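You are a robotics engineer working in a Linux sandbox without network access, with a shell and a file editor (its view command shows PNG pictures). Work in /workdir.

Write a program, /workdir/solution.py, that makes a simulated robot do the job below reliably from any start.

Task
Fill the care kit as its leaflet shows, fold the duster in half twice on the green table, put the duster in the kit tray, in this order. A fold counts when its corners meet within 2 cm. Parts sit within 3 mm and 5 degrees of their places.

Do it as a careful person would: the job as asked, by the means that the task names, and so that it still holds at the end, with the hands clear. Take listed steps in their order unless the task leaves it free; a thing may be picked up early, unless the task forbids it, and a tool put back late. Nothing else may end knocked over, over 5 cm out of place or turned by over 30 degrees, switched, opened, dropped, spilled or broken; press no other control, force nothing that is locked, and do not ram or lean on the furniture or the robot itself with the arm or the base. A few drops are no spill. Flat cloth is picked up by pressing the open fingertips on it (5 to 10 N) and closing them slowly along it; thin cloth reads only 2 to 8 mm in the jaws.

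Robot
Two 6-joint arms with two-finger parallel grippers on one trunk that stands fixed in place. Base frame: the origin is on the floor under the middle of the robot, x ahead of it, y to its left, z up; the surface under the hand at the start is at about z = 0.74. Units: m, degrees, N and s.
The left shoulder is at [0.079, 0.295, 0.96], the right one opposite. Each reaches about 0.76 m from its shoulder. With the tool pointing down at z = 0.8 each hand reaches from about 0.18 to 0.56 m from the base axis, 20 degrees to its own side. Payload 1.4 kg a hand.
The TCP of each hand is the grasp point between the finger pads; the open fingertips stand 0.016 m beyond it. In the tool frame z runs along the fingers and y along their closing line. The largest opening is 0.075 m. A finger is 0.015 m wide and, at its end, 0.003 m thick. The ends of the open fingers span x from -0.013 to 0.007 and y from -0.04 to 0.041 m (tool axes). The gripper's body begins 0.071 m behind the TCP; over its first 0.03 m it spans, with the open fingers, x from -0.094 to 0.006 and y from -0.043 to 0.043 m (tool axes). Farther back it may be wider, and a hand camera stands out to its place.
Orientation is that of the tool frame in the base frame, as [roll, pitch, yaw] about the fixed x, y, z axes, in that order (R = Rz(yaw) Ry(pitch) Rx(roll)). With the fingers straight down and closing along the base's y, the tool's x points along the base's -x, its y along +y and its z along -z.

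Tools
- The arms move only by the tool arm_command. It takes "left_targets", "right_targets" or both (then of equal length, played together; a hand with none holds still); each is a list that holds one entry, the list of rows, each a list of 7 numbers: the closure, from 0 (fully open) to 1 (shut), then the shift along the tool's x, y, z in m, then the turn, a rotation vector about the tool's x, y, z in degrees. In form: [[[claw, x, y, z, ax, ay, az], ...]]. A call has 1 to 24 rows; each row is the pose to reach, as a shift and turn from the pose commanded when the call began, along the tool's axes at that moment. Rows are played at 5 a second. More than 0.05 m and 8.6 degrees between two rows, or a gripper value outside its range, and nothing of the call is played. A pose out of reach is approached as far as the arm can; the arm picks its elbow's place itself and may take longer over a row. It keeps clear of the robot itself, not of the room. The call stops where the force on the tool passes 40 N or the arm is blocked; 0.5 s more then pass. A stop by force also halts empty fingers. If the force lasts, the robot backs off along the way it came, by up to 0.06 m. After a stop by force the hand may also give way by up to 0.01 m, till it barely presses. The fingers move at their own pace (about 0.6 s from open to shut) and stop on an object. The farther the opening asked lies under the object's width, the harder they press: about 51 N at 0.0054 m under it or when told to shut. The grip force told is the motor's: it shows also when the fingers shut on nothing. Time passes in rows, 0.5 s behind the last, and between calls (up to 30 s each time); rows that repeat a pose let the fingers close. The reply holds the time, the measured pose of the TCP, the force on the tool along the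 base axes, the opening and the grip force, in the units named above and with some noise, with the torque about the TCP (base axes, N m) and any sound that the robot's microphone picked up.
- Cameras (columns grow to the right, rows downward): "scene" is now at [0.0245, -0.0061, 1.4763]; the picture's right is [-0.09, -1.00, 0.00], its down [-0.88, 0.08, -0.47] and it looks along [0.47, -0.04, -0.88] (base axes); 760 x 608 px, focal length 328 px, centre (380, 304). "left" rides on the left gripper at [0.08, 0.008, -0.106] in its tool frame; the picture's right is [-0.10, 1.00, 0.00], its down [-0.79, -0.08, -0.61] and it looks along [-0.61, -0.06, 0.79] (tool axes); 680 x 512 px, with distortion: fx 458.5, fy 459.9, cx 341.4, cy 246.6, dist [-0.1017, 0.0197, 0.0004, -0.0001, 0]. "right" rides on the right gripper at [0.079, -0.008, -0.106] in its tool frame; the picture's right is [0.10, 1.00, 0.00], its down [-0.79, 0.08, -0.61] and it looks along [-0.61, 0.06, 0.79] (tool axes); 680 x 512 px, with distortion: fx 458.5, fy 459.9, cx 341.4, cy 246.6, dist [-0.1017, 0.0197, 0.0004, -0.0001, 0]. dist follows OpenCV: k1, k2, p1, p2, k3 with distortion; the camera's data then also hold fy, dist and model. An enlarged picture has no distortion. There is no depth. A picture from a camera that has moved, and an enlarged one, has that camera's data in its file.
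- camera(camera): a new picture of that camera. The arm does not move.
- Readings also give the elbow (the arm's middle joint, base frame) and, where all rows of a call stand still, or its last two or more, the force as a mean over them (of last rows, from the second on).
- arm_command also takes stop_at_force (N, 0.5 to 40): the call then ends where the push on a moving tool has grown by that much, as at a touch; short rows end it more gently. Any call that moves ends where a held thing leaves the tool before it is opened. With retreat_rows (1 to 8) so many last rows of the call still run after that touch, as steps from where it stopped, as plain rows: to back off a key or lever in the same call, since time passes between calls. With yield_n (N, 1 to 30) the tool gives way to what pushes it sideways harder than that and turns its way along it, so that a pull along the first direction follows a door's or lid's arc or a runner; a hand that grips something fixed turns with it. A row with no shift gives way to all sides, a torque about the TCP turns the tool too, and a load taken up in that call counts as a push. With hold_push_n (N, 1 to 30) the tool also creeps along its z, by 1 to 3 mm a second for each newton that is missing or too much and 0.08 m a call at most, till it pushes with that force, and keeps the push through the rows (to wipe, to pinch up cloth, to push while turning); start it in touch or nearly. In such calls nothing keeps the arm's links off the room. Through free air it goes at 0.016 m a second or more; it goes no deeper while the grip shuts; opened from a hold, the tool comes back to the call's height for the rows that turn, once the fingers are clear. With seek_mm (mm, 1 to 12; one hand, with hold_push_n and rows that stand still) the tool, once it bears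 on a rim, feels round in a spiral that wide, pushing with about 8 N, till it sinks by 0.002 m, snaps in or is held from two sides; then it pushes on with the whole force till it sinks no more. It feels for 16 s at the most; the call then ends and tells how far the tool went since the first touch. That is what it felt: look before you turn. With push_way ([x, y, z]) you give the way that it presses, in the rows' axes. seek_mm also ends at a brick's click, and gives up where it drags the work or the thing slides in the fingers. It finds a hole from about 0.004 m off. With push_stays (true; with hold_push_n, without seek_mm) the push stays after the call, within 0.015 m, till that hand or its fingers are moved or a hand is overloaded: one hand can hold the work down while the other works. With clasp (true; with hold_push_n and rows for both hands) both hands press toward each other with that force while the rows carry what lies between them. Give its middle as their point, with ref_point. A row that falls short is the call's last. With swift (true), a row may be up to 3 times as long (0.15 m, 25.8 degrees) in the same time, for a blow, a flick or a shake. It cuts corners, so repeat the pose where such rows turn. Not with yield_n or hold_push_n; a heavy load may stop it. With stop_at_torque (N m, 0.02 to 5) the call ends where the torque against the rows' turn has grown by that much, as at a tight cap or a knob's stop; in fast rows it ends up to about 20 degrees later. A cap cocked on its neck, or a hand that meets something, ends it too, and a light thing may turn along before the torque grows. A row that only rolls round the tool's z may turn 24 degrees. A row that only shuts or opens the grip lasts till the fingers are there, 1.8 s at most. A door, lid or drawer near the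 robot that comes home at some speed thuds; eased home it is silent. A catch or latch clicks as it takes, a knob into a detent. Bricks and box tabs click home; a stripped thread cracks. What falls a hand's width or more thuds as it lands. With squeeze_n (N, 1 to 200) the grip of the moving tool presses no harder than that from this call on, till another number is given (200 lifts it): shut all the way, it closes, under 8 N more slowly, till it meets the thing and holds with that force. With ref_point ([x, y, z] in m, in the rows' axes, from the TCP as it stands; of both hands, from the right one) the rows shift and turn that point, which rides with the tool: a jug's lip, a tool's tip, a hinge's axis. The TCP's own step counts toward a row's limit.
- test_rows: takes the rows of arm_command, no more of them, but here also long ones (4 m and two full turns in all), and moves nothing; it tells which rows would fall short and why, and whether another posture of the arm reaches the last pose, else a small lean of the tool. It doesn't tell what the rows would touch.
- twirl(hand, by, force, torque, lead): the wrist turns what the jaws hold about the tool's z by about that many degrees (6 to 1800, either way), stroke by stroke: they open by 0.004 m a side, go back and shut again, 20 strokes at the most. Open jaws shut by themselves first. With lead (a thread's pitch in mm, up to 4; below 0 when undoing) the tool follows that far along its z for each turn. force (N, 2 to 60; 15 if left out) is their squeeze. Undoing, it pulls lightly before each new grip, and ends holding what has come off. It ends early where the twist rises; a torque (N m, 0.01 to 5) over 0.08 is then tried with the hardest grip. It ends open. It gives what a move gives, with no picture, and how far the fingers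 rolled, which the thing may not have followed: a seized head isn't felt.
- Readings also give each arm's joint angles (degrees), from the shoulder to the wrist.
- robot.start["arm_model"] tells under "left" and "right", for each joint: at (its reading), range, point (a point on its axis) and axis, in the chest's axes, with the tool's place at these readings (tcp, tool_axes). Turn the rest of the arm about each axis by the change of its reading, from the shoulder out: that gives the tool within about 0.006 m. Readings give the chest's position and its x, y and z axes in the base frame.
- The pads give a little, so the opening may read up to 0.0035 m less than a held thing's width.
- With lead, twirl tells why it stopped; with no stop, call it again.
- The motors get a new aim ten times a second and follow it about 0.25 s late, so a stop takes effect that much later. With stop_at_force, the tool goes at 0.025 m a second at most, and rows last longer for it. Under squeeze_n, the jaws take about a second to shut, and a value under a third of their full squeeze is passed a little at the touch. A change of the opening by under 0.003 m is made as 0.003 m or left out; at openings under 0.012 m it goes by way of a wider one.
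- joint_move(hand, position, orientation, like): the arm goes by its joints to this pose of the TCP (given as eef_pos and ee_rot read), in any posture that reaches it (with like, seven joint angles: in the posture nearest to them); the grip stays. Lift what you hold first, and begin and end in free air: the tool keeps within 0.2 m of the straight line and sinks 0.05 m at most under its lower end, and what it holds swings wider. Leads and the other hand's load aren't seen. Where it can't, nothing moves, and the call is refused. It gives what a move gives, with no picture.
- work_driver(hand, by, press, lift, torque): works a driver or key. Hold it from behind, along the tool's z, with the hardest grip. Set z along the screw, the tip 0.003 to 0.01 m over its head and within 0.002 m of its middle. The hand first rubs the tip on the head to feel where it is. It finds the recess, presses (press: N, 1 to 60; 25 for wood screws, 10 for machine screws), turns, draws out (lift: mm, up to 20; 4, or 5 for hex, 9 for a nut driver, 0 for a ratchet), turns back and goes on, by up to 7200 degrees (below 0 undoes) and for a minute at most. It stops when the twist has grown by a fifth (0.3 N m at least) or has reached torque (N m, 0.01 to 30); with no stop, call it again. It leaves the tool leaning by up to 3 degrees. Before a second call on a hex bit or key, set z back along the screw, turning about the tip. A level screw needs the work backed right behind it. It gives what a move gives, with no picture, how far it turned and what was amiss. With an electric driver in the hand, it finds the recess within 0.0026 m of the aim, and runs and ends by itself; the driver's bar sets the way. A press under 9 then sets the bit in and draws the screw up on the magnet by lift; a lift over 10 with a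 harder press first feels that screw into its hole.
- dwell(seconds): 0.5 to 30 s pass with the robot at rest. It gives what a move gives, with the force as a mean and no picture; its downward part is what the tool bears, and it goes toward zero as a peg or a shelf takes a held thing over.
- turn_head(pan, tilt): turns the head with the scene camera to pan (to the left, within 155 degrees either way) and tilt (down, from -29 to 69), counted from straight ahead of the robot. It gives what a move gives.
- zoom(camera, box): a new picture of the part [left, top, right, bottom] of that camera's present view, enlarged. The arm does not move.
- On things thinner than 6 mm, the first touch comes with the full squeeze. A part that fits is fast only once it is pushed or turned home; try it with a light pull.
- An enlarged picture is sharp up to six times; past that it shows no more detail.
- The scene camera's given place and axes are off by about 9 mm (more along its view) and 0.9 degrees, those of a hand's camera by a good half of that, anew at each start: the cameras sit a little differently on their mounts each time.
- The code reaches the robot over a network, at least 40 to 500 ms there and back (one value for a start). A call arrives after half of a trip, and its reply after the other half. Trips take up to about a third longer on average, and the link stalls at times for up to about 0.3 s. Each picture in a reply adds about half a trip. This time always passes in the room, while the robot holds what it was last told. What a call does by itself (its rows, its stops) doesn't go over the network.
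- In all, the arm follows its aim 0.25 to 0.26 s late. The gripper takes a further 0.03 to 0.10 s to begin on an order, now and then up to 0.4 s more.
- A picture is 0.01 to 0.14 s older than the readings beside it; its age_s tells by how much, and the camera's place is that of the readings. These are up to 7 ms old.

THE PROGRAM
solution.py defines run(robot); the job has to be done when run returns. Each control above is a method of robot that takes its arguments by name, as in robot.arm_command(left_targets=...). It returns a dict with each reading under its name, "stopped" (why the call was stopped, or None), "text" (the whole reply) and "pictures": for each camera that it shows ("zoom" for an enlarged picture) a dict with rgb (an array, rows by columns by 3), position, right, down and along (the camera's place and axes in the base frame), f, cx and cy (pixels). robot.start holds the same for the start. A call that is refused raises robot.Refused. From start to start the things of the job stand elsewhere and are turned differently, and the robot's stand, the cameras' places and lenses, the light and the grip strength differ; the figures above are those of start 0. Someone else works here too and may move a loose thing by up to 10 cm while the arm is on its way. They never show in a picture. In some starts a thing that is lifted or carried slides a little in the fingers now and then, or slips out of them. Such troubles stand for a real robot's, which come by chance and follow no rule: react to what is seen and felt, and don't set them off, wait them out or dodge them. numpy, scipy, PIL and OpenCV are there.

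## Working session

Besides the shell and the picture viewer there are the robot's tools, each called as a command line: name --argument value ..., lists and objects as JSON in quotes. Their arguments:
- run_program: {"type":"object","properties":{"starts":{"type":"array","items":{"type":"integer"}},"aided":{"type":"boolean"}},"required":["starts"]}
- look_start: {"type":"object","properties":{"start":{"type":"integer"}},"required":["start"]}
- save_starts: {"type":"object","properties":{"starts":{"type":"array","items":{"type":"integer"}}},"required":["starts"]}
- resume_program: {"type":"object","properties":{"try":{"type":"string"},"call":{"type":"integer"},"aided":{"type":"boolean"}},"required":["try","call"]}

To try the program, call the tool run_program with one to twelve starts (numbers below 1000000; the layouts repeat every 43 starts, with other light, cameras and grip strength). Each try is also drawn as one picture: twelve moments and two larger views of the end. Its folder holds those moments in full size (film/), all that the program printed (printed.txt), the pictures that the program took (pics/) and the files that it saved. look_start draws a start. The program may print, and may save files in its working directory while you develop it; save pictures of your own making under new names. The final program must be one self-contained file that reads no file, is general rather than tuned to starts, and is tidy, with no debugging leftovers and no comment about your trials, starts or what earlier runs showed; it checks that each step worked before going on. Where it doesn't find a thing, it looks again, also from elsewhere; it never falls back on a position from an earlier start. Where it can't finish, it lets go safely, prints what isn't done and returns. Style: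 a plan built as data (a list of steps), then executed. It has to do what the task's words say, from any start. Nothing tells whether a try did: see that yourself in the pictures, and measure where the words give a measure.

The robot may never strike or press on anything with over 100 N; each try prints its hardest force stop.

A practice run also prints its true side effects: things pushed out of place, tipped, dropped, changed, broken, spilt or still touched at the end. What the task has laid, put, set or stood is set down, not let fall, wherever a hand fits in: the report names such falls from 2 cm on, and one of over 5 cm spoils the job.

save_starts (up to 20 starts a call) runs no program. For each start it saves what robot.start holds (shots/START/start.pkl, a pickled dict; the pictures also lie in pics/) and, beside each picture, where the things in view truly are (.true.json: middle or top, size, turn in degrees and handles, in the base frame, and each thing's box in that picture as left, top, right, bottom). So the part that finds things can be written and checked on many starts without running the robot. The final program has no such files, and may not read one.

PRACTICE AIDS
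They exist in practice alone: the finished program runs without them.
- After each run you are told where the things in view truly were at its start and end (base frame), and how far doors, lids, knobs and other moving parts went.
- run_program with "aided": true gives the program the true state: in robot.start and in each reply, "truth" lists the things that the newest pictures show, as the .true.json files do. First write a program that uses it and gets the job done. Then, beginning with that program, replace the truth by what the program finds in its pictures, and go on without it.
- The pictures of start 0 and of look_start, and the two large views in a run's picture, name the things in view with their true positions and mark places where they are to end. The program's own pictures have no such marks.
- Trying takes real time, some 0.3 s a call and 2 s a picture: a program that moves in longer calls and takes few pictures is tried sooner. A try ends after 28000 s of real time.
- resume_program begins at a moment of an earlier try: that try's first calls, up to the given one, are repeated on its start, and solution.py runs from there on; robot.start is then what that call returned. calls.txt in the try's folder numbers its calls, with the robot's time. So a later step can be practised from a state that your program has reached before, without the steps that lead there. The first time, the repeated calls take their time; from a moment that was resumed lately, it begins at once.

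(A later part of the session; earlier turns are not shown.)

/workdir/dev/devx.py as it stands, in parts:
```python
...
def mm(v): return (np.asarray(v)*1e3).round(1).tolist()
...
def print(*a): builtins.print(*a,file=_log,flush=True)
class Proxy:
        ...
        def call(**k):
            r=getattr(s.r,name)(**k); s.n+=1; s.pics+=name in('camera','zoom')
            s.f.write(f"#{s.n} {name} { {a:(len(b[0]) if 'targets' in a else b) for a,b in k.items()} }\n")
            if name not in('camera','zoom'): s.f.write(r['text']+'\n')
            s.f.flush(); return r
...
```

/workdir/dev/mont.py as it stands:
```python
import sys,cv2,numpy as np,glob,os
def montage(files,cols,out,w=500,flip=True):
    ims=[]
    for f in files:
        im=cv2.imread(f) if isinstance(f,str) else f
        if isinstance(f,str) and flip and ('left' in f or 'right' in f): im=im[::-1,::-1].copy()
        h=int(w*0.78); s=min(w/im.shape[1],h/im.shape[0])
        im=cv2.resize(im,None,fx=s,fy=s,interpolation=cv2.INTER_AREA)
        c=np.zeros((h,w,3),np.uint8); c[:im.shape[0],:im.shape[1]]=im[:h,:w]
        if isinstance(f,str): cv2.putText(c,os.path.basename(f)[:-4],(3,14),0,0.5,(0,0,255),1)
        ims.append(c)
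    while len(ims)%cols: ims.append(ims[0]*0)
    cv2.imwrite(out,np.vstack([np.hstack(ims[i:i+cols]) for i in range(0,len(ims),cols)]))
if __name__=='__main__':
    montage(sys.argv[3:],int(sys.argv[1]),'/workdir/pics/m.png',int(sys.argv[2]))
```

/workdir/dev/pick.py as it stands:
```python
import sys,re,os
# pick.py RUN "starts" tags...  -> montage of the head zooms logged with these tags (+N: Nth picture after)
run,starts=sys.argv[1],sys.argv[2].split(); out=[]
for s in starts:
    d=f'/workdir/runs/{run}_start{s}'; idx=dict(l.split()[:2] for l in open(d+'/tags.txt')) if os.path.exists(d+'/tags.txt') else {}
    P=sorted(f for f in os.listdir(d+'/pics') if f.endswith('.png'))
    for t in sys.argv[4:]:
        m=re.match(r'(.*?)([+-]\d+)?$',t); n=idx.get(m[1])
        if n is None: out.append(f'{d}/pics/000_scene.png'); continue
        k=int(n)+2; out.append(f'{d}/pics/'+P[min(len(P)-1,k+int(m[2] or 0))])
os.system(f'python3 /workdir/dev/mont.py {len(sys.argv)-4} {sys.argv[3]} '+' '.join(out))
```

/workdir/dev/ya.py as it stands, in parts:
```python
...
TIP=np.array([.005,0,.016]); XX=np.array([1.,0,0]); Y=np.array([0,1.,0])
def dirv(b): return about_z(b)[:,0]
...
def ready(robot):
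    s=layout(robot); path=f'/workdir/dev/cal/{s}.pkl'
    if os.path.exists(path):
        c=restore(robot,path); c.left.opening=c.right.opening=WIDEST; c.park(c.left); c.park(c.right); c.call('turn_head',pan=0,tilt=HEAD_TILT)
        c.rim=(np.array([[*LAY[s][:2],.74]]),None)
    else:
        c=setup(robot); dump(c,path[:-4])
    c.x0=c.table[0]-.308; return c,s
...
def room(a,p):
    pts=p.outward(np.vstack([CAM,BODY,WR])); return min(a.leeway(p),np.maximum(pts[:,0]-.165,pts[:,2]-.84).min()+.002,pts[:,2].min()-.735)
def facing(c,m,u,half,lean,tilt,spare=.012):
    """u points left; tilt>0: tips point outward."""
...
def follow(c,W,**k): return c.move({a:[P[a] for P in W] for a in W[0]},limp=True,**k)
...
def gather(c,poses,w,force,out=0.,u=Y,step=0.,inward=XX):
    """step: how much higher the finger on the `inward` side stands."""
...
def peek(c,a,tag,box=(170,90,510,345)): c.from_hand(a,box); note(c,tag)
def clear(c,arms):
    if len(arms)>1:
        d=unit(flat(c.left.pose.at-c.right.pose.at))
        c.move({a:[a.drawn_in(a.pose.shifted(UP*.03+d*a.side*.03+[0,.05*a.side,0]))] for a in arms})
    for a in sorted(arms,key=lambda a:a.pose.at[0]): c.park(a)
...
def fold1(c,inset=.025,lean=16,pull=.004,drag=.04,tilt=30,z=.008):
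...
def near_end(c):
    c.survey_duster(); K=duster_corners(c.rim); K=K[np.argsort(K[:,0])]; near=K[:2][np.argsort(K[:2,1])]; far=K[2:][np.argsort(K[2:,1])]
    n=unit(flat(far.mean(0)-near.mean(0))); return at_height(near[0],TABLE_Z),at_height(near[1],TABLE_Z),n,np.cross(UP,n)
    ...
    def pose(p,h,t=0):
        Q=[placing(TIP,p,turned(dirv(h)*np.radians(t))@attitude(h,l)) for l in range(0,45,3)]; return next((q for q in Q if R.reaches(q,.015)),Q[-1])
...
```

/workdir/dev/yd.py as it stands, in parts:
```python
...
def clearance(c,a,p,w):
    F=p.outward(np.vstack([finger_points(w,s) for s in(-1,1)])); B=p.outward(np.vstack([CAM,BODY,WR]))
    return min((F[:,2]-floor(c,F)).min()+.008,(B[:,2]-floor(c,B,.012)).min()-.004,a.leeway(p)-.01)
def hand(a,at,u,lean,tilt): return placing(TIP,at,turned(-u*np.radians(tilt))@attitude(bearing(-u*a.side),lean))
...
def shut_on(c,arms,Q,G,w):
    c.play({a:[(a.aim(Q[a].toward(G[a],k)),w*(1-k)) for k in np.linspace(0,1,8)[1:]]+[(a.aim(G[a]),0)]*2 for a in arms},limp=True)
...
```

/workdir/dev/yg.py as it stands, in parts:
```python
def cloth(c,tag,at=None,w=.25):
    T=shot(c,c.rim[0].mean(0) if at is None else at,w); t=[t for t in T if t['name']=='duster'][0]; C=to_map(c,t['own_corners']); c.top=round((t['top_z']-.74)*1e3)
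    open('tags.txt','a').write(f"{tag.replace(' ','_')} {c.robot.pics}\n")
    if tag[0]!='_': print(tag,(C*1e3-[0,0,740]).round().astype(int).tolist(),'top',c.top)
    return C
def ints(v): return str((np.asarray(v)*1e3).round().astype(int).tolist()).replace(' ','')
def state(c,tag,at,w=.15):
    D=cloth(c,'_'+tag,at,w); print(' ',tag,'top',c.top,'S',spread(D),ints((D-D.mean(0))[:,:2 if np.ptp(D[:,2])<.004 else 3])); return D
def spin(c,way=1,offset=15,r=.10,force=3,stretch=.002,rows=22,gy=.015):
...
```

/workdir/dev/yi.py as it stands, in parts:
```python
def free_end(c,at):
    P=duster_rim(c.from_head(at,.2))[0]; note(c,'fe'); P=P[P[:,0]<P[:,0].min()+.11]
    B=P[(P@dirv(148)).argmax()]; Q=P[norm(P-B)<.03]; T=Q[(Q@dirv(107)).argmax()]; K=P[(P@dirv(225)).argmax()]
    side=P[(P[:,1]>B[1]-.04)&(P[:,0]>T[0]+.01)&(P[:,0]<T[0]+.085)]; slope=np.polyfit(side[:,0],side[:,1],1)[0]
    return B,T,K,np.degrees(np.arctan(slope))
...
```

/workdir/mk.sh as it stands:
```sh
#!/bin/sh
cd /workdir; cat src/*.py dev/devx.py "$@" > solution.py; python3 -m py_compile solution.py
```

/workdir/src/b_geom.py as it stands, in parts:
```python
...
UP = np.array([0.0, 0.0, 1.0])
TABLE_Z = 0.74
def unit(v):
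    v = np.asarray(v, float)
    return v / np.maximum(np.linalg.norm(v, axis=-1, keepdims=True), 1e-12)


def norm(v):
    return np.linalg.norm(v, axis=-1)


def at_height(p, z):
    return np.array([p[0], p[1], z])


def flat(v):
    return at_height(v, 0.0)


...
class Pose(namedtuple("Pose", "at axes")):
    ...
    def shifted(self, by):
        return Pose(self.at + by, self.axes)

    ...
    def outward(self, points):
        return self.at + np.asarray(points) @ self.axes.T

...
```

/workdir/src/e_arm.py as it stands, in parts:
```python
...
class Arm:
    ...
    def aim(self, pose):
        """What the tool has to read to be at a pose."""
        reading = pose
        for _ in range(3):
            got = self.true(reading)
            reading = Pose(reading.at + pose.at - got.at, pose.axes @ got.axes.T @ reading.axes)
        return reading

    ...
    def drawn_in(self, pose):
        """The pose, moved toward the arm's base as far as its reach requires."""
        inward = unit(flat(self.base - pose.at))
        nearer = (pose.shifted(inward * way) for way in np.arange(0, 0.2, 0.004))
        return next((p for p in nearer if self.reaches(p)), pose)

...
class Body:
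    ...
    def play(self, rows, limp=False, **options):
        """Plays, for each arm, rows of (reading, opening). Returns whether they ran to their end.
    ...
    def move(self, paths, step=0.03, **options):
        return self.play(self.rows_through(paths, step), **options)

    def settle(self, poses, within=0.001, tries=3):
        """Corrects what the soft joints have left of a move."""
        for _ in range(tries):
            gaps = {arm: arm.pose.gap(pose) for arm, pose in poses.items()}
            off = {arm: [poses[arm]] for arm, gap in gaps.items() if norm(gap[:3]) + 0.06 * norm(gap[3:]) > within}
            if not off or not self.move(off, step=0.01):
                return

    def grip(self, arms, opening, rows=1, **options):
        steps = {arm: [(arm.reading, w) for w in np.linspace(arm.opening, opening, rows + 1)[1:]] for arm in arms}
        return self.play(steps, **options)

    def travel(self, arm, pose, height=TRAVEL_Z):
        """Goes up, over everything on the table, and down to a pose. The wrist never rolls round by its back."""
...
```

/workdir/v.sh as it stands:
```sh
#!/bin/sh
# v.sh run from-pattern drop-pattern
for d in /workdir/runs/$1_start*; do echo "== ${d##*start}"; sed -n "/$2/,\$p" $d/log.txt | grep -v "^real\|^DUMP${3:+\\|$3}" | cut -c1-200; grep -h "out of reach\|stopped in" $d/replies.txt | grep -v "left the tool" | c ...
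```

```bash
cd /workdir && ./v.sh 049 spun; python3 dev/pick.py 049 "0 10 14 28 29 8" 330 jaws _half h1 h2 _END
```

```text
== 0
spun None GAPS [5,-4] [4,0] angle -2
VAR {'raise_': 0, 'P': {'st': 0.0005}}
 shut [[16.2, -9.5, -0.6], [11.1, 10.0, -1.8]] [0.0043, 0.0025] None
 gath [35,-2,-3,28] half 52.0 over 16.1 true [13,6] lost 0 skew -7.7
  hang [[-57,-73,-65],[-11,-130,-302],[1,-16,-289],[5,6,14]]
  half free [[-40,-151],[-12,-13]] seen-true [29,139] [1,0] closed [-7,-193] ang 1.8
  placed top 31 S 189.2 [[61,35,-4],[-61,-109,-5],[-27,43,-5],[27,31,15]]
   tilt -25 corner-tip [[41,9,-9],[7,5,10]] free moved [-36,-76]
  END top 33 S 190.0 [[67,35,-1],[-55,-111,-2],[-18,40,-2],[6,37,6]]
== 10
spun None GAPS [3,-3] [5,1] angle -1
VAR {'raise_': 0.008, 'P': {'st': 0.0012, 'sr': 0.001}}
 shut [[11.8, -6.1, -1.7], [10.3, 8.2, -1.8]] [0.003, 0.0022] None
 gath [26,-5,-5,23] half 53.8 over 17.4 true [15,12] lost 0 skew -7.1
  hang [[-1,17,2],[4,17,-291],[10,23,-290],[0,14,4]]
  half free [[-20,-20],[21,-3]] seen-true [2,0] [-39,-17] closed [25,-141] ang 10.2
  placed top 40 S 52.0 [[13,-4,4],[-35,-4,-6],[7,14,-6],[15,-7,8]]
   tilt -25 corner-tip [[-1,16,0],[1,13,4]] free moved [3,11]
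  END top 39 S 45.3 [[2,-8,-3],[-22,-2,-4],[19,15,-4],[2,-6,10]]
== 14
spun None GAPS [3,-4] [6,0] angle -2
VAR {'raise_': 0.016, 'zl': 0.016, 'P': {'st': 0.002, 'sr': 0.002}}
 shut [[8.8, -3.1, -3.3], [8.2, 5.0, -2.5]] [0.0043, 0.0025] None
 gath [24,-13,-16,21] half 57.3 over 14.9 true [10,5] lost 0 skew -10.5
  hang [[0,14,-1],[-10,-10,-293],[5,-7,-292],[0,9,2]]
  half free [[-1,-39],[10,-32]] seen-true [3,0] [4,1] closed [21,-152] ang 3.6
  placed top 32 S 44.7 [[16,-2,6],[-22,1,-8],[-11,7,-8],[18,-6,11]]
   tilt -25 corner-tip [[0,12,-1],[2,8,4]] free moved [-2,4]
  END top 24 S 18.1 [[1,-3,-1],[-8,2,-3],[3,8,-3],[4,-7,7]]
== 28
spun None GAPS [5,-6] [5,0] angle -3
VAR {'raise_': 0.008, 'zl': 0.016, 'tilt': -35, 'drag': 0.06, 'P': {'st': 0.0012}}
 shut [[3.1, -2.4, 0.0], [7.2, 7.8, 0.4]] [0.0371, 0.0341] stopped in row 10 (left hand): the force on the tool passed 
 gath [1,0,0,2] half 56.9 over 18.3 true [15,10] lost 4824 skew -17.0
xf=max(.30,c.x0+.04); y=M[1]; up=unit(Y*2*half+UP*raise_)
                  ~~~~~~~~~^^^^^^^^^
  File "solution.py", line 1171, in end_pinch
    D=cloth(c,'_pinched',M+n*.1,.22); print(' gath',ints((D-C)@n),'half',mm(half),'over',mm(over),'true',ints((D[[0,3]]-got[Lf])@u),'lost',lost,'skew',mm((got[Lf]-got[R])@n)); assert .001<min(a.width 
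                                                                                                                                                                                       ^^^^^^^^^^^^^^^^^
AssertionError

stopped in row 10 (left hand): the force on the tool passed its limit at 40 N (the readings are from after the stop); the commande
== 29
spun None GAPS [4,-5] [5,-2] angle -3
VAR {'raise_': 0.008, 'drag': 0.06, 'P': {'st': 0.0005, 'w': 0.038}}
 shut [[2.3, -2.3, -2.6], [2.2, 2.2, -1.4]] [0.0018, 0.0036] None
 gath [15,-13,-26,11] half 59.5 over 13.4 true [10,5] lost 0 skew -11.7
  hang [[2,9,13],[-11,12,-284],[-8,20,-291],[1,3,20]]
  half free [[-20,-1],[-18,0]] seen-true [2,0] [0,-1] closed [-2,-158] ang -1.1
  placed top 38 S 58.4 [[23,-1,9],[-25,3,-12],[-23,4,-13],[26,-6,15]]
   tilt -25 corner-tip [[8,9,13],[11,4,19]] free moved [-10,-2]
  END top 36 S 22.2 [[11,-2,2],[-10,2,-4],[-8,3,-5],[8,-4,6]]
== 8
spun None GAPS [3,-4] [5,0] angle -4
VAR {'raise_': 0.016, 'drag': 0.05, 'P': {'st': 0.0012, 'w': 0.044, 'a0': -0.006}}
 shut [[4.1, -5.0, 0.5], [5.7, 6.2, -0.2]] [0.0372, 0.0375] stopped in row 10 (left hand): the force on the tool passed 
 gath [1,0,0,2] half 55.8 over 18.6 true [15,11] lost 5850 skew -13.3
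xf=max(.30,c.x0+.04); y=M[1]; up=unit(Y*2*half+UP*raise_)
                  ~~~~~~~~~^^^^^^^^^
  File "solution.py", line 1171, in end_pinch
    D=cloth(c,'_pinched',M+n*.1,.22); print(' gath',ints((D-C)@n),'half',mm(half),'over',mm(over),'true',ints((D[[0,3]]-got[Lf])@u),'lost',lost,'skew',mm((got[Lf]-got[R])@n)); assert .001<min(a.width 
                                                                                                                                                                                       ^^^^^^^^^^^^^^^^^
AssertionError

stopped in row 10 (left hand): the force on the tool passed its limit at 40 N (the readings are from after the stop); the commande
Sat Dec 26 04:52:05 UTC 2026
```

View /workdir/pics/m.png

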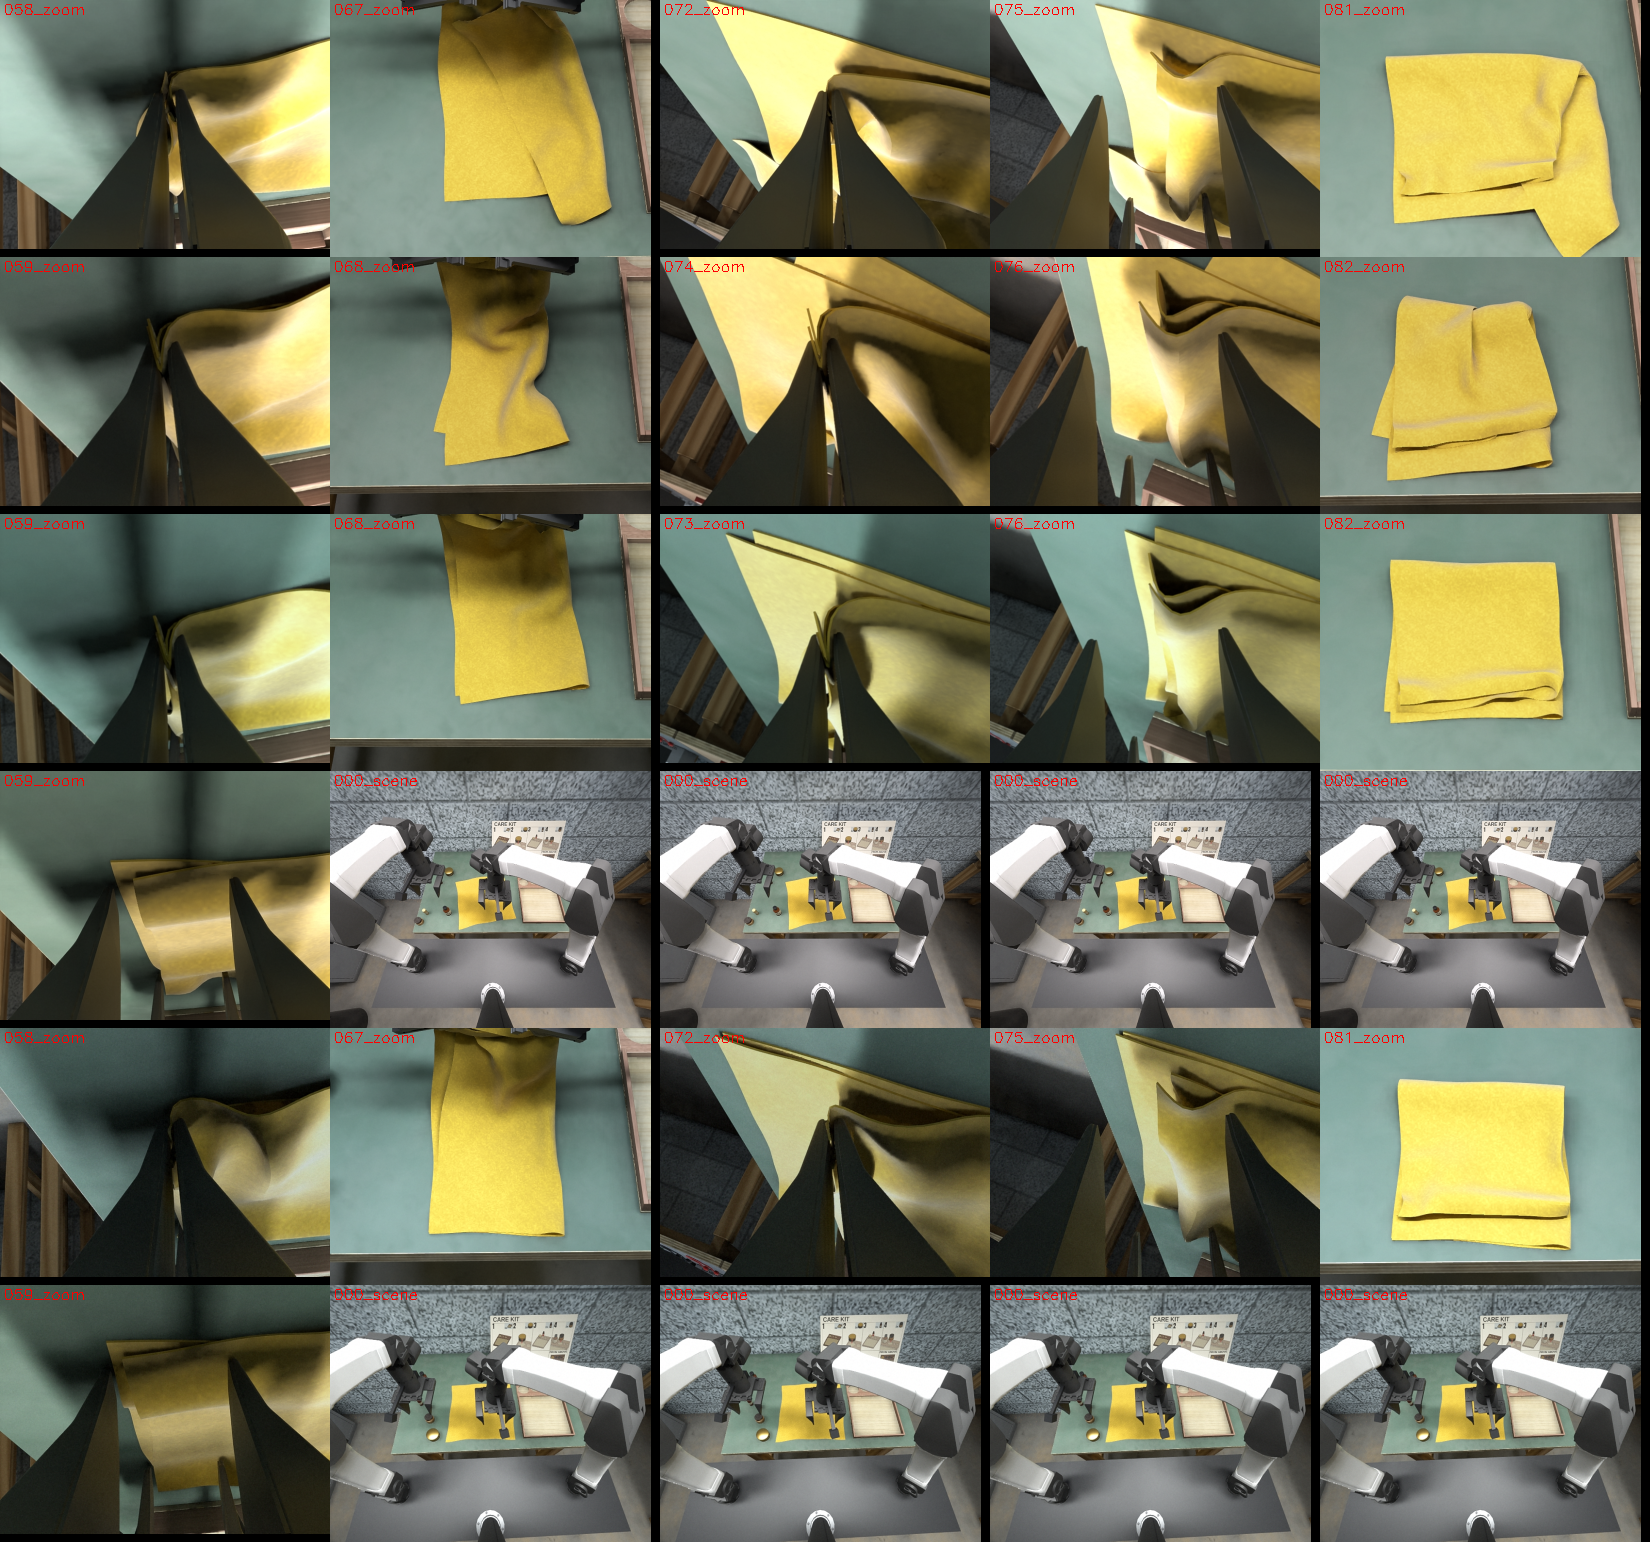

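```bash
cd /workdir
cat > dev/yj.py <<'E'
def ramp_grip(c,C,H=.07,ic=.02,peel=(.012,.012),entry=.075,stop=.028,reach=.022,tilt=42,ll=15,w=.06,rl=34,rt=-15,zt=.001,zend=.001):
    R,Lf=c.right,c.left; Cl,O,n,u=near_end(c); c.info=[]
    at=Cl+n*.0145+u*ic; got=gather(c,{R:hand(R,at,u,28,0)},.041,12,0,u,{},n)[R]; assert .001<R.width<.012
    top=at_height(got+n*peel[0]+u*peel[1],TABLE_Z+H); c.move({R:[R.pose.shifted(UP*.015),hand(R,top,u,rl,rt)]},step=.01,limp=True)
    D=cloth(c,'_ramp',O+n*.05-u*.07,.16); print(' ramp',ints(D[[0,3]]-O),'Rtip',ints(top-O)); O=at_height(D[[0,3]].mean(0),TABLE_Z)
    e=unit(flat(O-top)); m=np.cross(e,UP); t=np.radians(tilt); cl=m*np.cos(t)+UP*np.sin(t)
    P=lambda d,r,z,w=w:hand(Lf,O-e*d+m*r+UP*z,e,ll,tilt).shifted(cl*(w/2+.0035))
    c.grip([Lf],w,limp=True); A=P(entry,-.018,zt); print('  room',round(clearance(c,Lf,A,w)*1e3))
    c.travel(Lf,A.shifted(-A.axes[:,2]*.03+Y*.04+UP*.02),height=.84); c.move({Lf:[A.shifted(UP*.004)]},step=.015,limp=True); c.settle({Lf:A},tries=2); box=(100,40,580,400); peek(c,Lf,'at',box)
    c.move({Lf:[P(entry,reach,zt)]*2},step=.007,limp=True); peek(c,Lf,'in',box); print('  in',ints(Lf.pose.at-P(entry,reach,zt).at),c.stopped and c.stopped[:50])
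    if stop<entry: c.move({Lf:[P(stop,reach,zend)]*2},step=.006,limp=True)
    peek(c,Lf,'traced',box); G=P(stop,reach,zend+.003,0); shut_on(c,[Lf],{Lf:P(stop,reach,zend)},{Lf:G},w); peek(c,Lf,'shut',box)
    D=cloth(c,'_held',O+n*.05-u*.07,.16); tip=Lf.pose.outward(TIP); print('  held',Lf.width,'corner-tip',ints(D[[0,3]]-tip))
    span=norm(tip-top); M=(tip+top)/2; return at_height(M,TABLE_Z),u,span/2
def slay2(c,C,P={},raise_=.010,lean=31,pull=0.,zl=.006,wo=.036):
    M,u,half=ramp_grip(c,C,**P); half=max(half+pull,.052); print('  half',mm(half)); L=.30; c.info=[]; xf=max(.30,c.x0+.04); y=M[1]; up=unit(Y*2*half+UP*raise_); R,Lf=c.right,c.left
    F=lambda x,z,t,y=y,u=up:facing(c,np.array([x,y,TABLE_Z+z]),u,half,lean,t)
    follow(c,[F(M[0]+.01,.08,15),F(M[0]+.03,.16,5),F(M[0]+.06,.25,0),F(max(xf,.36),L+.02,0),F(xf-.03,L+.02,0)],step=.02); c.call('dwell',seconds=1)
    D=cloth(c,'_hang',np.array([xf,y,.85]),.25); d=D-Lf.pose.outward(TIP); print('  hang',ints(d)); over=d[[0,3],1].mean(); depth=d[[0,3],2].mean()
    follow(c,[F(xf+x,z,t) for x,z,t in((-.01,L-.002,0),(.06,L-.014,10),(.13,L-.045,20),(.185,L-.10,28),(.2,L-.165,28))],step=.014)
    D=cloth(c,'_half',np.array([xf+.08,y,.74]),.2); B,T,K,ang=free_end(c,np.array([xf+.08,y,.74]))
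    print('  half free',ints((D[[1,2]]-[xf,y+half+over,.74])[:,:2]),'seen-true',ints((B-D[1])[:2]),ints((T-D[2])[:2]),'closed',ints((K-B)[:2]),'ang',round(ang,1))
    E=at_height(D[[1,2]].mean(0),TABLE_Z); n=dirv(np.clip(ang,-8,8)); v=np.cross(UP,n); TL=E+n*depth-v*over; TR=E+n*.031-v*(over+2*half)
    def two(dx,z,tl,tr): return {Lf:hand(Lf,TL+n*dx+UP*z,v,lean-8*(tl-tr>40),tl),R:hand(R,TR+n*dx+UP*(z+.006),v,lean,tr)}
    Q=two(0,zl,42,-20); follow(c,[two(.09,.08,30,10),two(.025,.028,40,-15),Q],step=.012); c.settle(Q,.002,1)
    mid=E+[.07,-.08,0]; D=state(c,'placed',mid); print('   corner-tip',ints(D[[0,3]]-Lf.pose.outward(TIP)),'free moved',ints((D[[1,2]].mean(0)-E)[:2]),[round(room(a,p)*1e3) for a,p in Q.items()]); peek(c,Lf,'h1')
    sh={a:p.axes[:,1]*np.sign(p.axes[:,1]@n)*wo/2*(.85 if a is Lf else -1) for a,p in Q.items()}
    c.play({a:[(a.aim(p.shifted(sh[a]*k)),wo*k) for k in (.15,.3,.5,.75,1,1,1)] for a,p in Q.items()},limp=True)
    c.move({Lf:[Lf.pose.shifted(-n*d+UP*e) for d,e in((.02,0),(.036,.004),(.04,.04))],R:[R.drawn_in(R.pose.shifted(UP*z)) for z in(.015,.03,.05)]},step=.008,limp=True); clear(c,c.arms); return state(c,'END',mid)
E
cat > dev/y1.py <<'E'
def experiment(robot):
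    c,s=ready(robot); fold1(c); C=spin(c,1)
    J={0:dict(H=.07,entry=.07,ll=15),10:dict(H=.09,entry=.055,ll=15,peel=(.015,.01)),14:dict(H=.055,entry=.08,ll=0,peel=(.008,.005)),
       28:dict(H=.11,entry=.03,stop=.03,ll=25,peel=(.02,.02),reach=.018),29:dict(H=.07,entry=.07,ll=5,zend=.012),8:dict(H=.09,entry=.05,ll=25,zend=.01,tilt=48,peel=(0,0))}[s]; print('VAR',J)
    slay2(c,C,J)
E
./mk.sh dev/ya.py dev/yb.py dev/yd.py dev/yg.py dev/yi.py dev/yj.py dev/y1.py
```

```text
(no output)
```

run_program --starts '[0,10,14,28,29,8]' --aided true

```text
start 0: the program ran to its end; ended at 144 s after 77 calls; force stops 1, the hardest at 48 N; side effects: none; picture: runs/050_start0/film.png
truly, at the start (base frame, m): polish tin middle [0.356, 0.335, 0.755], turned 120.0 degrees; oil bottle middle [0.445, 0.283, 0.779], turned 68.0 degrees; buffing brush middle [0.637, 0.288, 0.759], turned 42.0 degrees; filler stick middle [0.701, 0.227, 0.765], turned -64.0 degrees; filler stick middle [0.264, 0.264, 0.765], turned -78.0 degrees; duster middle [0.423, 0.032, 0.74], its own corners [[0.253, 0.196, 0.741], [0.262, -0.128, 0.741], [0.585, -0.125, 0.741], [0.576, 0.198, 0.741]], 100% lying open; green table top [0.535, -0.02, 0.74], turned -90.0 degrees; kit tray top [0.389, -0.286, 0.745], turned -90.0 degrees; kit tray middle [0.43, -0.286, 0.753], turned -90.0 degrees
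truly, at the end (base frame, m): polish tin middle [0.356, 0.335, 0.755], turned 120.0 degrees; oil bottle middle [0.445, 0.283, 0.779], turned 68.0 degrees; buffing brush middle [0.637, 0.288, 0.759], turned 42.0 degrees; filler stick middle [0.701, 0.227, 0.765], turned -64.0 degrees; filler stick middle [0.264, 0.264, 0.765], turned -78.0 degrees; duster middle [0.417, -0.035, 0.749], its own corners [[0.448, -0.044, 0.742], [0.325, -0.079, 0.742], [0.335, 0.034, 0.741], [0.3, 0.031, 0.741]], 30% lying open; green table top [0.535, -0.02, 0.74], turned -90.0 degrees; kit tray top [0.389, -0.286, 0.745], turned -90.0 degrees; kit tray middle [0.43, -0.286, 0.753], turned -90.0 degrees

start 10: the program ran to its end; ended at 151 s after 76 calls; force stops 0; side effects: none; picture: runs/050_start10/film.png
truly, at the start (base frame, m): polish tin middle [0.428, 0.342, 0.755], turned -80.0 degrees; oil bottle middle [0.648, 0.422, 0.779], turned -50.0 degrees; buffing brush middle [0.514, 0.308, 0.759], turned -131.0 degrees; filler stick middle [0.561, 0.388, 0.765], turned 73.0 degrees; filler stick middle [0.338, 0.396, 0.765], turned 82.0 degrees; duster middle [0.489, 0.084, 0.74], its own corners [[0.312, 0.242, 0.741], [0.333, -0.081, 0.741], [0.655, -0.067, 0.741], [0.635, 0.256, 0.741]], 100% lying open; green table top [0.585, 0.03, 0.74], turned -90.0 degrees; kit tray top [0.439, -0.236, 0.745], turned -90.0 degrees; kit tray middle [0.48, -0.236, 0.753], turned -90.0 degrees
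truly, at the end (base frame, m): polish tin middle [0.428, 0.342, 0.755], turned -80.0 degrees; oil bottle middle [0.648, 0.422, 0.779], turned -50.0 degrees; buffing brush middle [0.514, 0.308, 0.759], turned -131.0 degrees; filler stick middle [0.561, 0.388, 0.765], turned 73.0 degrees; filler stick middle [0.338, 0.396, 0.765], turned 82.0 degrees; duster middle [0.449, 0.01, 0.754], its own corners [[0.448, 0.044, 0.743], [0.348, 0.046, 0.741], [0.384, 0.074, 0.741], [0.449, 0.071, 0.741]], 23% lying open; green table top [0.585, 0.03, 0.74], turned -90.0 degrees; kit tray top [0.439, -0.236, 0.745], turned -90.0 degrees

start 14: the program ran to its end; ended at 146 s after 78 calls; force stops 0; side effects: none; picture: runs/050_start14/film.png
truly, at the start (base frame, m): polish tin middle [0.423, 0.418, 0.755], turned 28.0 degrees; oil bottle middle [0.679, 0.383, 0.779], turned -144.0 degrees; buffing brush middle [0.544, 0.39, 0.759], turned 39.0 degrees; filler stick middle [0.738, 0.304, 0.765], turned 170.0 degrees; filler stick middle [0.523, 0.318, 0.765], turned 159.0 degrees; duster middle [0.537, 0.109, 0.74], its own corners [[0.358, 0.264, 0.741], [0.383, -0.058, 0.741], [0.705, -0.04, 0.741], [0.68, 0.282, 0.741]], 100% lying open; green table top [0.635, 0.03, 0.74], turned -90.0 degrees; kit tray top [0.489, -0.236, 0.745], turned -90.0 degrees; kit tray middle [0.53, -0.236, 0.753], turned -90.0 degrees
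truly, at the end (base frame, m): polish tin middle [0.423, 0.418, 0.755], turned 28.0 degrees; oil bottle middle [0.679, 0.383, 0.779], turned -144.0 degrees; buffing brush middle [0.544, 0.39, 0.759], turned 39.0 degrees; filler stick middle [0.738, 0.304, 0.765], turned 170.0 degrees; filler stick middle [0.523, 0.318, 0.765], turned 159.0 degrees; duster middle [0.528, 0.043, 0.753], its own corners [[0.499, 0.089, 0.745], [0.427, 0.056, 0.741], [0.459, 0.09, 0.741], [0.525, 0.158, 0.741]], 26% lying open; green table top [0.635, 0.03, 0.74], turned -90.0 degrees; kit tray top [0.489, -0.236, 0.745], turned -90.0 degrees

start 28: the program ran to its end; ended at 143 s after 76 calls; force stops 2, the hardest at 45 N; side effects: none; picture: runs/050_start28/film.png
truly, at the start (base frame, m): polish tin middle [0.632, 0.287, 0.755], turned 166.0 degrees; oil bottle middle [0.336, 0.251, 0.779], turned -75.0 degrees; buffing brush middle [0.282, 0.401, 0.759], turned -177.0 degrees; filler stick middle [0.551, 0.331, 0.765], turned 133.0 degrees; filler stick middle [0.334, 0.373, 0.765], turned -18.0 degrees; duster middle [0.435, 0.049, 0.74], its own corners [[0.238, 0.181, 0.741], [0.303, -0.136, 0.741], [0.621, -0.077, 0.741], [0.556, 0.239, 0.741]], 100% lying open; green table top [0.535, -0.02, 0.74], turned -90.0 degrees; kit tray top [0.389, -0.286, 0.745], turned -90.0 degrees; kit tray middle [0.43, -0.286, 0.753], turned -90.0 degrees
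truly, at the end (base frame, m): polish tin middle [0.632, 0.287, 0.755], turned 166.0 degrees; oil bottle middle [0.336, 0.251, 0.779], turned -75.0 degrees; buffing brush middle [0.282, 0.401, 0.759], turned -177.0 degrees; filler stick middle [0.551, 0.331, 0.765], turned 133.0 degrees; filler stick middle [0.334, 0.373, 0.765], turned -18.0 degrees; duster middle [0.574, 0.009, 0.758], its own corners [[0.542, 0.051, 0.75], [0.467, 0.06, 0.741], [0.529, 0.102, 0.741], [0.554, 0.065, 0.752]], 25% lying open; green table top [0.535, -0.02, 0.74], turned -90.0 degrees; kit tray top [0.389, -0.286, 0.745], turned -90.0 degrees

start 29: the program ran to its end; ended at 115 s after 48 calls; force stops 1, the hardest at 40 N; side effects: duster is still touched; picture: runs/050_start29/film.png
truly, at the start (base frame, m): polish tin middle [0.556, 0.252, 0.755], turned -106.0 degrees; oil bottle middle [0.402, 0.236, 0.779], turned -160.0 degrees; buffing brush middle [0.468, 0.302, 0.759], turned -52.0 degrees; filler stick middle [0.468, 0.389, 0.765], turned -61.0 degrees; filler stick middle [0.609, 0.331, 0.765], turned 7.0 degrees; duster middle [0.549, 0.019, 0.74], its own corners [[0.373, 0.178, 0.741], [0.391, -0.145, 0.741], [0.714, -0.133, 0.741], [0.696, 0.189, 0.741]], 100% lying open; green table top [0.635, -0.02, 0.74], turned -90.0 degrees; kit tray top [0.489, -0.286, 0.745], turned -90.0 degrees; kit tray middle [0.53, -0.286, 0.753], turned -90.0 degrees
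truly, at the end (base frame, m): polish tin middle [0.556, 0.252, 0.755], turned -106.0 degrees; oil bottle middle [0.402, 0.236, 0.779], turned -160.0 degrees; buffing brush middle [0.468, 0.302, 0.759], turned -52.0 degrees; filler stick middle [0.468, 0.389, 0.765], turned -61.0 degrees; filler stick middle [0.609, 0.331, 0.765], turned 7.0 degrees; duster middle [0.505, -0.006, 0.756], its own corners [[0.359, -0.009, 0.747], [0.657, 0.065, 0.741], [0.661, 0.065, 0.742], [0.358, 0.013, 0.741]], 44% lying open; green table top [0.635, -0.02, 0.74], turned -90.0 degrees; kit tray top [0.489, -0.286, 0.745], turned -90.0 degrees; kit tray middle [0.53, -0.286, 0.753], turned -90.0 degrees

start 8: the program ran to its end; ended at 110 s after 47 calls; force stops 1, the hardest at 42 N; side effects: duster is still touched; picture: runs/050_start8/film.png
truly, at the start (base frame, m): polish tin middle [0.301, 0.248, 0.755], turned 179.0 degrees; oil bottle middle [0.621, 0.328, 0.779], turned 78.0 degrees; buffing brush middle [0.386, 0.275, 0.759], turned 40.0 degrees; filler stick middle [0.478, 0.333, 0.765], turned -32.0 degrees; filler stick middle [0.456, 0.285, 0.765], turned -167.0 degrees; duster middle [0.434, 0.024, 0.74], its own corners [[0.269, 0.193, 0.741], [0.268, -0.131, 0.741], [0.591, -0.137, 0.741], [0.592, 0.186, 0.741]], 100% lying open; green table top [0.535, -0.02, 0.74], turned -90.0 degrees; kit tray top [0.389, -0.286, 0.745], turned -90.0 degrees; kit tray middle [0.43, -0.286, 0.753], turned -90.0 degrees
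truly, at the end (base frame, m): polish tin middle [0.301, 0.248, 0.755], turned 179.0 degrees; oil bottle middle [0.621, 0.328, 0.779], turned 78.0 degrees; buffing brush middle [0.386, 0.275, 0.759], turned 40.0 degrees; filler stick middle [0.478, 0.333, 0.765], turned -32.0 degrees; filler stick middle [0.456, 0.285, 0.765], turned -167.0 degrees; duster middle [0.402, -0.024, 0.76], its own corners [[0.249, -0.053, 0.763], [0.53, 0.078, 0.741], [0.534, 0.08, 0.742], [0.256, -0.043, 0.754]], 42% lying open; green table top [0.535, -0.02, 0.74], turned -90.0 degrees; kit tray top [0.389, -0.286, 0.745], turned -90.0 degrees; kit tray middle [0.43, -0.286, 0.753], turned -90.0 degrees
```

```bash
cd /workdir && ./v.sh 050 VAR; python3 dev/pick.py 050 "0 10 14 28 29 8" 280 _ramp at in traced shut _half _END
```

```text
== 0
VAR {'H': 0.07, 'entry': 0.07, 'll': 15}
 shut [[11.4, 9.7, -1.9]] [0.0088] None
 ramp [[-10,-15,1],[-2,-33,5]] Rtip [44,-121,70]
  room -28
  in [-33,-14,-4] stopped in row 6 (left hand): the force on the too
  held 0.0013 corner-tip [[-31,-6,-8],[-3,-2,8]]
  half 52.2
  hang [[-62,-109,-120],[-15,-117,-324],[19,-13,-303],[4,4,10]]
  half free [[24,-78],[50,30]] seen-true [27,107] [3,1] closed [14,-160] ang 7.1
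  placed top 41 S 174.2 [[98,-30,-5],[-25,-63,-5],[-15,48,-6],[-59,45,15]]
   corner-tip [[153,-73,-11],[-3,1,9]] free moved [-11,-5] [-27, 49]
  END top 33 S 165.9 [[96,-28],[-26,-65],[-18,48],[-53,45]]
stopped in row 6 (left hand): the force on the tool passed its limit at 48 N (the readings are from after the stop) (hand on the o
left hand out of reach, approached as far as the arm can: row 24 (row 24: the arm would meet the robot's body; short by 0.012 m an
left hand out of reach, approached as far as the arm can: row 1 (row 1: the arm would meet the robot's body; short by 0.008 m and 
== 10
VAR {'H': 0.09, 'entry': 0.055, 'll': 15, 'peel': (0.015, 0.01)}
 shut [[6.3, 9.5, -0.6]] [0.0052] None
 ramp [[-7,-75,1],[4,-68,6]] Rtip [42,-125,90]
  room -9
  in [-4,-6,-5] None
  held 0.0 corner-tip [[-15,-39,1],[-10,-24,1]]
  half 52.0
  hang [[-9,-47,-48],[279,24,-48],[286,20,-48],[-1,-35,-46]]
  half free [[31,5],[68,33]] seen-true [0,-3] [-34,-27] closed [22,-103] ang 11.4
  placed top 50 S 104.0 [[41,-14],[-59,-13],[-23,15],[42,13]]
   corner-tip [[134,-49,-1],[135,-22,-3]] free moved [0,-1] [7, 41]
  END top 49 S 104.0 [[41,-14],[-59,-13],[-23,15],[42,13]]
left hand out of reach, approached as far as the arm can: row 3 (row 3: the arm would meet the other arm; short by 0.006 m and 3.0
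right hand out of reach, approached as far as the arm can: row 1 (row 1: the arm would meet the other arm; short by 0.024 m and 1.
== 14
VAR {'H': 0.055, 'entry': 0.08, 'll': 0, 'peel': (0.008, 0.005)}
 shut [[5.8, 8.5, -2.0]] [0.0043] None
 ramp [[-11,-73,4],[-6,-59,1]] Rtip [26,-128,55]
  room 9
  in [-94,116,93] None
  held 0.0519 corner-tip [[15,-76,-111],[21,-63,-114]]
  half 76.3
  hang [[-22,-164,-61],[-16,-74,-298],[23,-58,-289],[-56,-161,-56]]
  half free [[60,71],[92,105]] seen-true [0,-1] [-4,-26] closed [18,-72] ang -11.3
  placed top 70 S 128.7 [[13,-8],[-45,-40],[-13,-6],[44,53]]
   corner-tip [[37,-148,-37],[68,-87,-39]] free moved [0,0] [24, -11]
  END top 48 S 141.4 [[21,-9,3],[-51,-42,-1],[-19,-8,-1],[48,60,-1]]
left hand out of reach, approached as far as the arm can: row 13 (row 13: the arm would meet the other arm; short by 0.043 m and 5
left hand out of reach, approached as far as the arm can: row 1 (row 1: the arm would meet the other arm; short by 0.014 m and 1.0
left hand out of reach, approached as far as the arm can: row 1 (row 1: the arm would meet the other arm; short by 0.01 m and 1.0 
== 28
VAR {'H': 0.11, 'entry': 0.03, 'stop': 0.03, 'll': 25, 'peel': (0.02, 0.02), 'reach': 0.018}
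 shut [[12.5, 12.3, -0.6]] [0.0029] None
 ramp [[-2,-86,51],[6,-79,46]] Rtip [50,-111,110]
  room -56
  in [-37,2,47] None
  held 0.0515 corner-tip [[-2,-37,-22],[-3,-22,-26]]
  half 52.0
  hang [[-10,-25,30],[39,-2,-264],[43,17,-258],[-17,-6,-1]]
  half free [[171,17],[222,44]] seen-true [1,1] [-24,-14] closed [14,-86] ang -26.2
  placed top 88 S 103.6 [[16,-20,47],[-50,-8,-31],[12,35,-31],[23,-7,16]]
   corner-tip [[-21,-25,24],[-14,-12,-8]] free moved [8,4] [26, -21]
  END top 64 S 87.8 [[19,-19,4],[-56,-9,-5],[6,32,-5],[31,-5,6]]
left hand out of reach, approached as far as the arm can: row 15 (row 15: the arm would meet the robot's body; short by 0.006 m an
left hand out of reach, approached as far as the arm can: row 1 (row 1: the arm would meet the robot's body; short by 0.014 m and 
left hand out of reach, approached as far as the arm can: row 1 (row 1: the arm would meet the robot's body; short by 0.009 m and 
== 29
VAR {'H': 0.07, 'entry': 0.07, 'll': 5, 'zend': 0.012}
 shut [[8.7, 10.3, -1.6]] [0.0026] None
 ramp [[-3,-80,13],[5,-71,5]] Rtip [42,-120,70]
  room -13
 c.travel(Lf,A.shifted(-A.axes[:,2]*.03+Y*.04+UP*.02),height=.84); c.move({Lf:[A.shifted(UP*.004)]},step=.015,limp=True); c.settle({Lf:A},tries=2); box=(100,40,580,400); peek(c,Lf,'at',box)
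    ~~~~~~~~^^^^^^^^^^^^^^^^^^^^^^^^^^^^^^^^^^^^^^^^^^^^^^^^^^^^^^^^
  File "solution.py", line 650, in travel
    raise Trouble(f"the {arm.name} arm was stopped on its way: {self.stopped}")
<run_path>.Trouble: the left arm was stopped on its way: stopped in row 14 (right hand): the force on the tool passed its limit at 40 N (the readings are from after the stop); the commanded pose is no

left hand out of reach, approached as far as the arm can: row 14 (row 14: the arm would meet the other arm; short by 0.041 m and 4
stopped in row 14 (right hand): the force on the tool passed its limit at 40 N (the readings are from after the stop); the command
== 8
VAR {'H': 0.09, 'entry': 0.05, 'll': 25, 'zend': 0.01, 'tilt': 48, 'peel': (0, 0)}
 shut [[6.6, 9.8, -1.2]] [0.0042] None
 ramp [[-22,-106,33],[-15,-98,28]] Rtip [24,-131,90]
  room -60
A.axes[:,2]*.03+Y*.04+UP*.02),height=.84); c.move({Lf:[A.shifted(UP*.004)]},step=.015,limp=True); c.settle({Lf:A},tries=2); box=(100,40,580,400); peek(c,Lf,'at',box)
    ~~~~~~~~^^^^^^^^^^^^^^^^^^^^^^^^^^^^^^^^^^^^^^^^^^^^^^^^^^^^^^^^
  File "solution.py", line 650, in travel
    raise Trouble(f"the {arm.name} arm was stopped on its way: {self.stopped}")
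<run_path>.Trouble: the left arm was stopped on its way: stopped in row 14 (right hand): the force on the tool passed its limit at 42 N (the readings are from after the stop) (hand on the other arm); 

stopped in row 14 (right hand): the force on the tool passed its limit at 42 N (the readings are from after the stop) (hand on the
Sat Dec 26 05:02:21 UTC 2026
```

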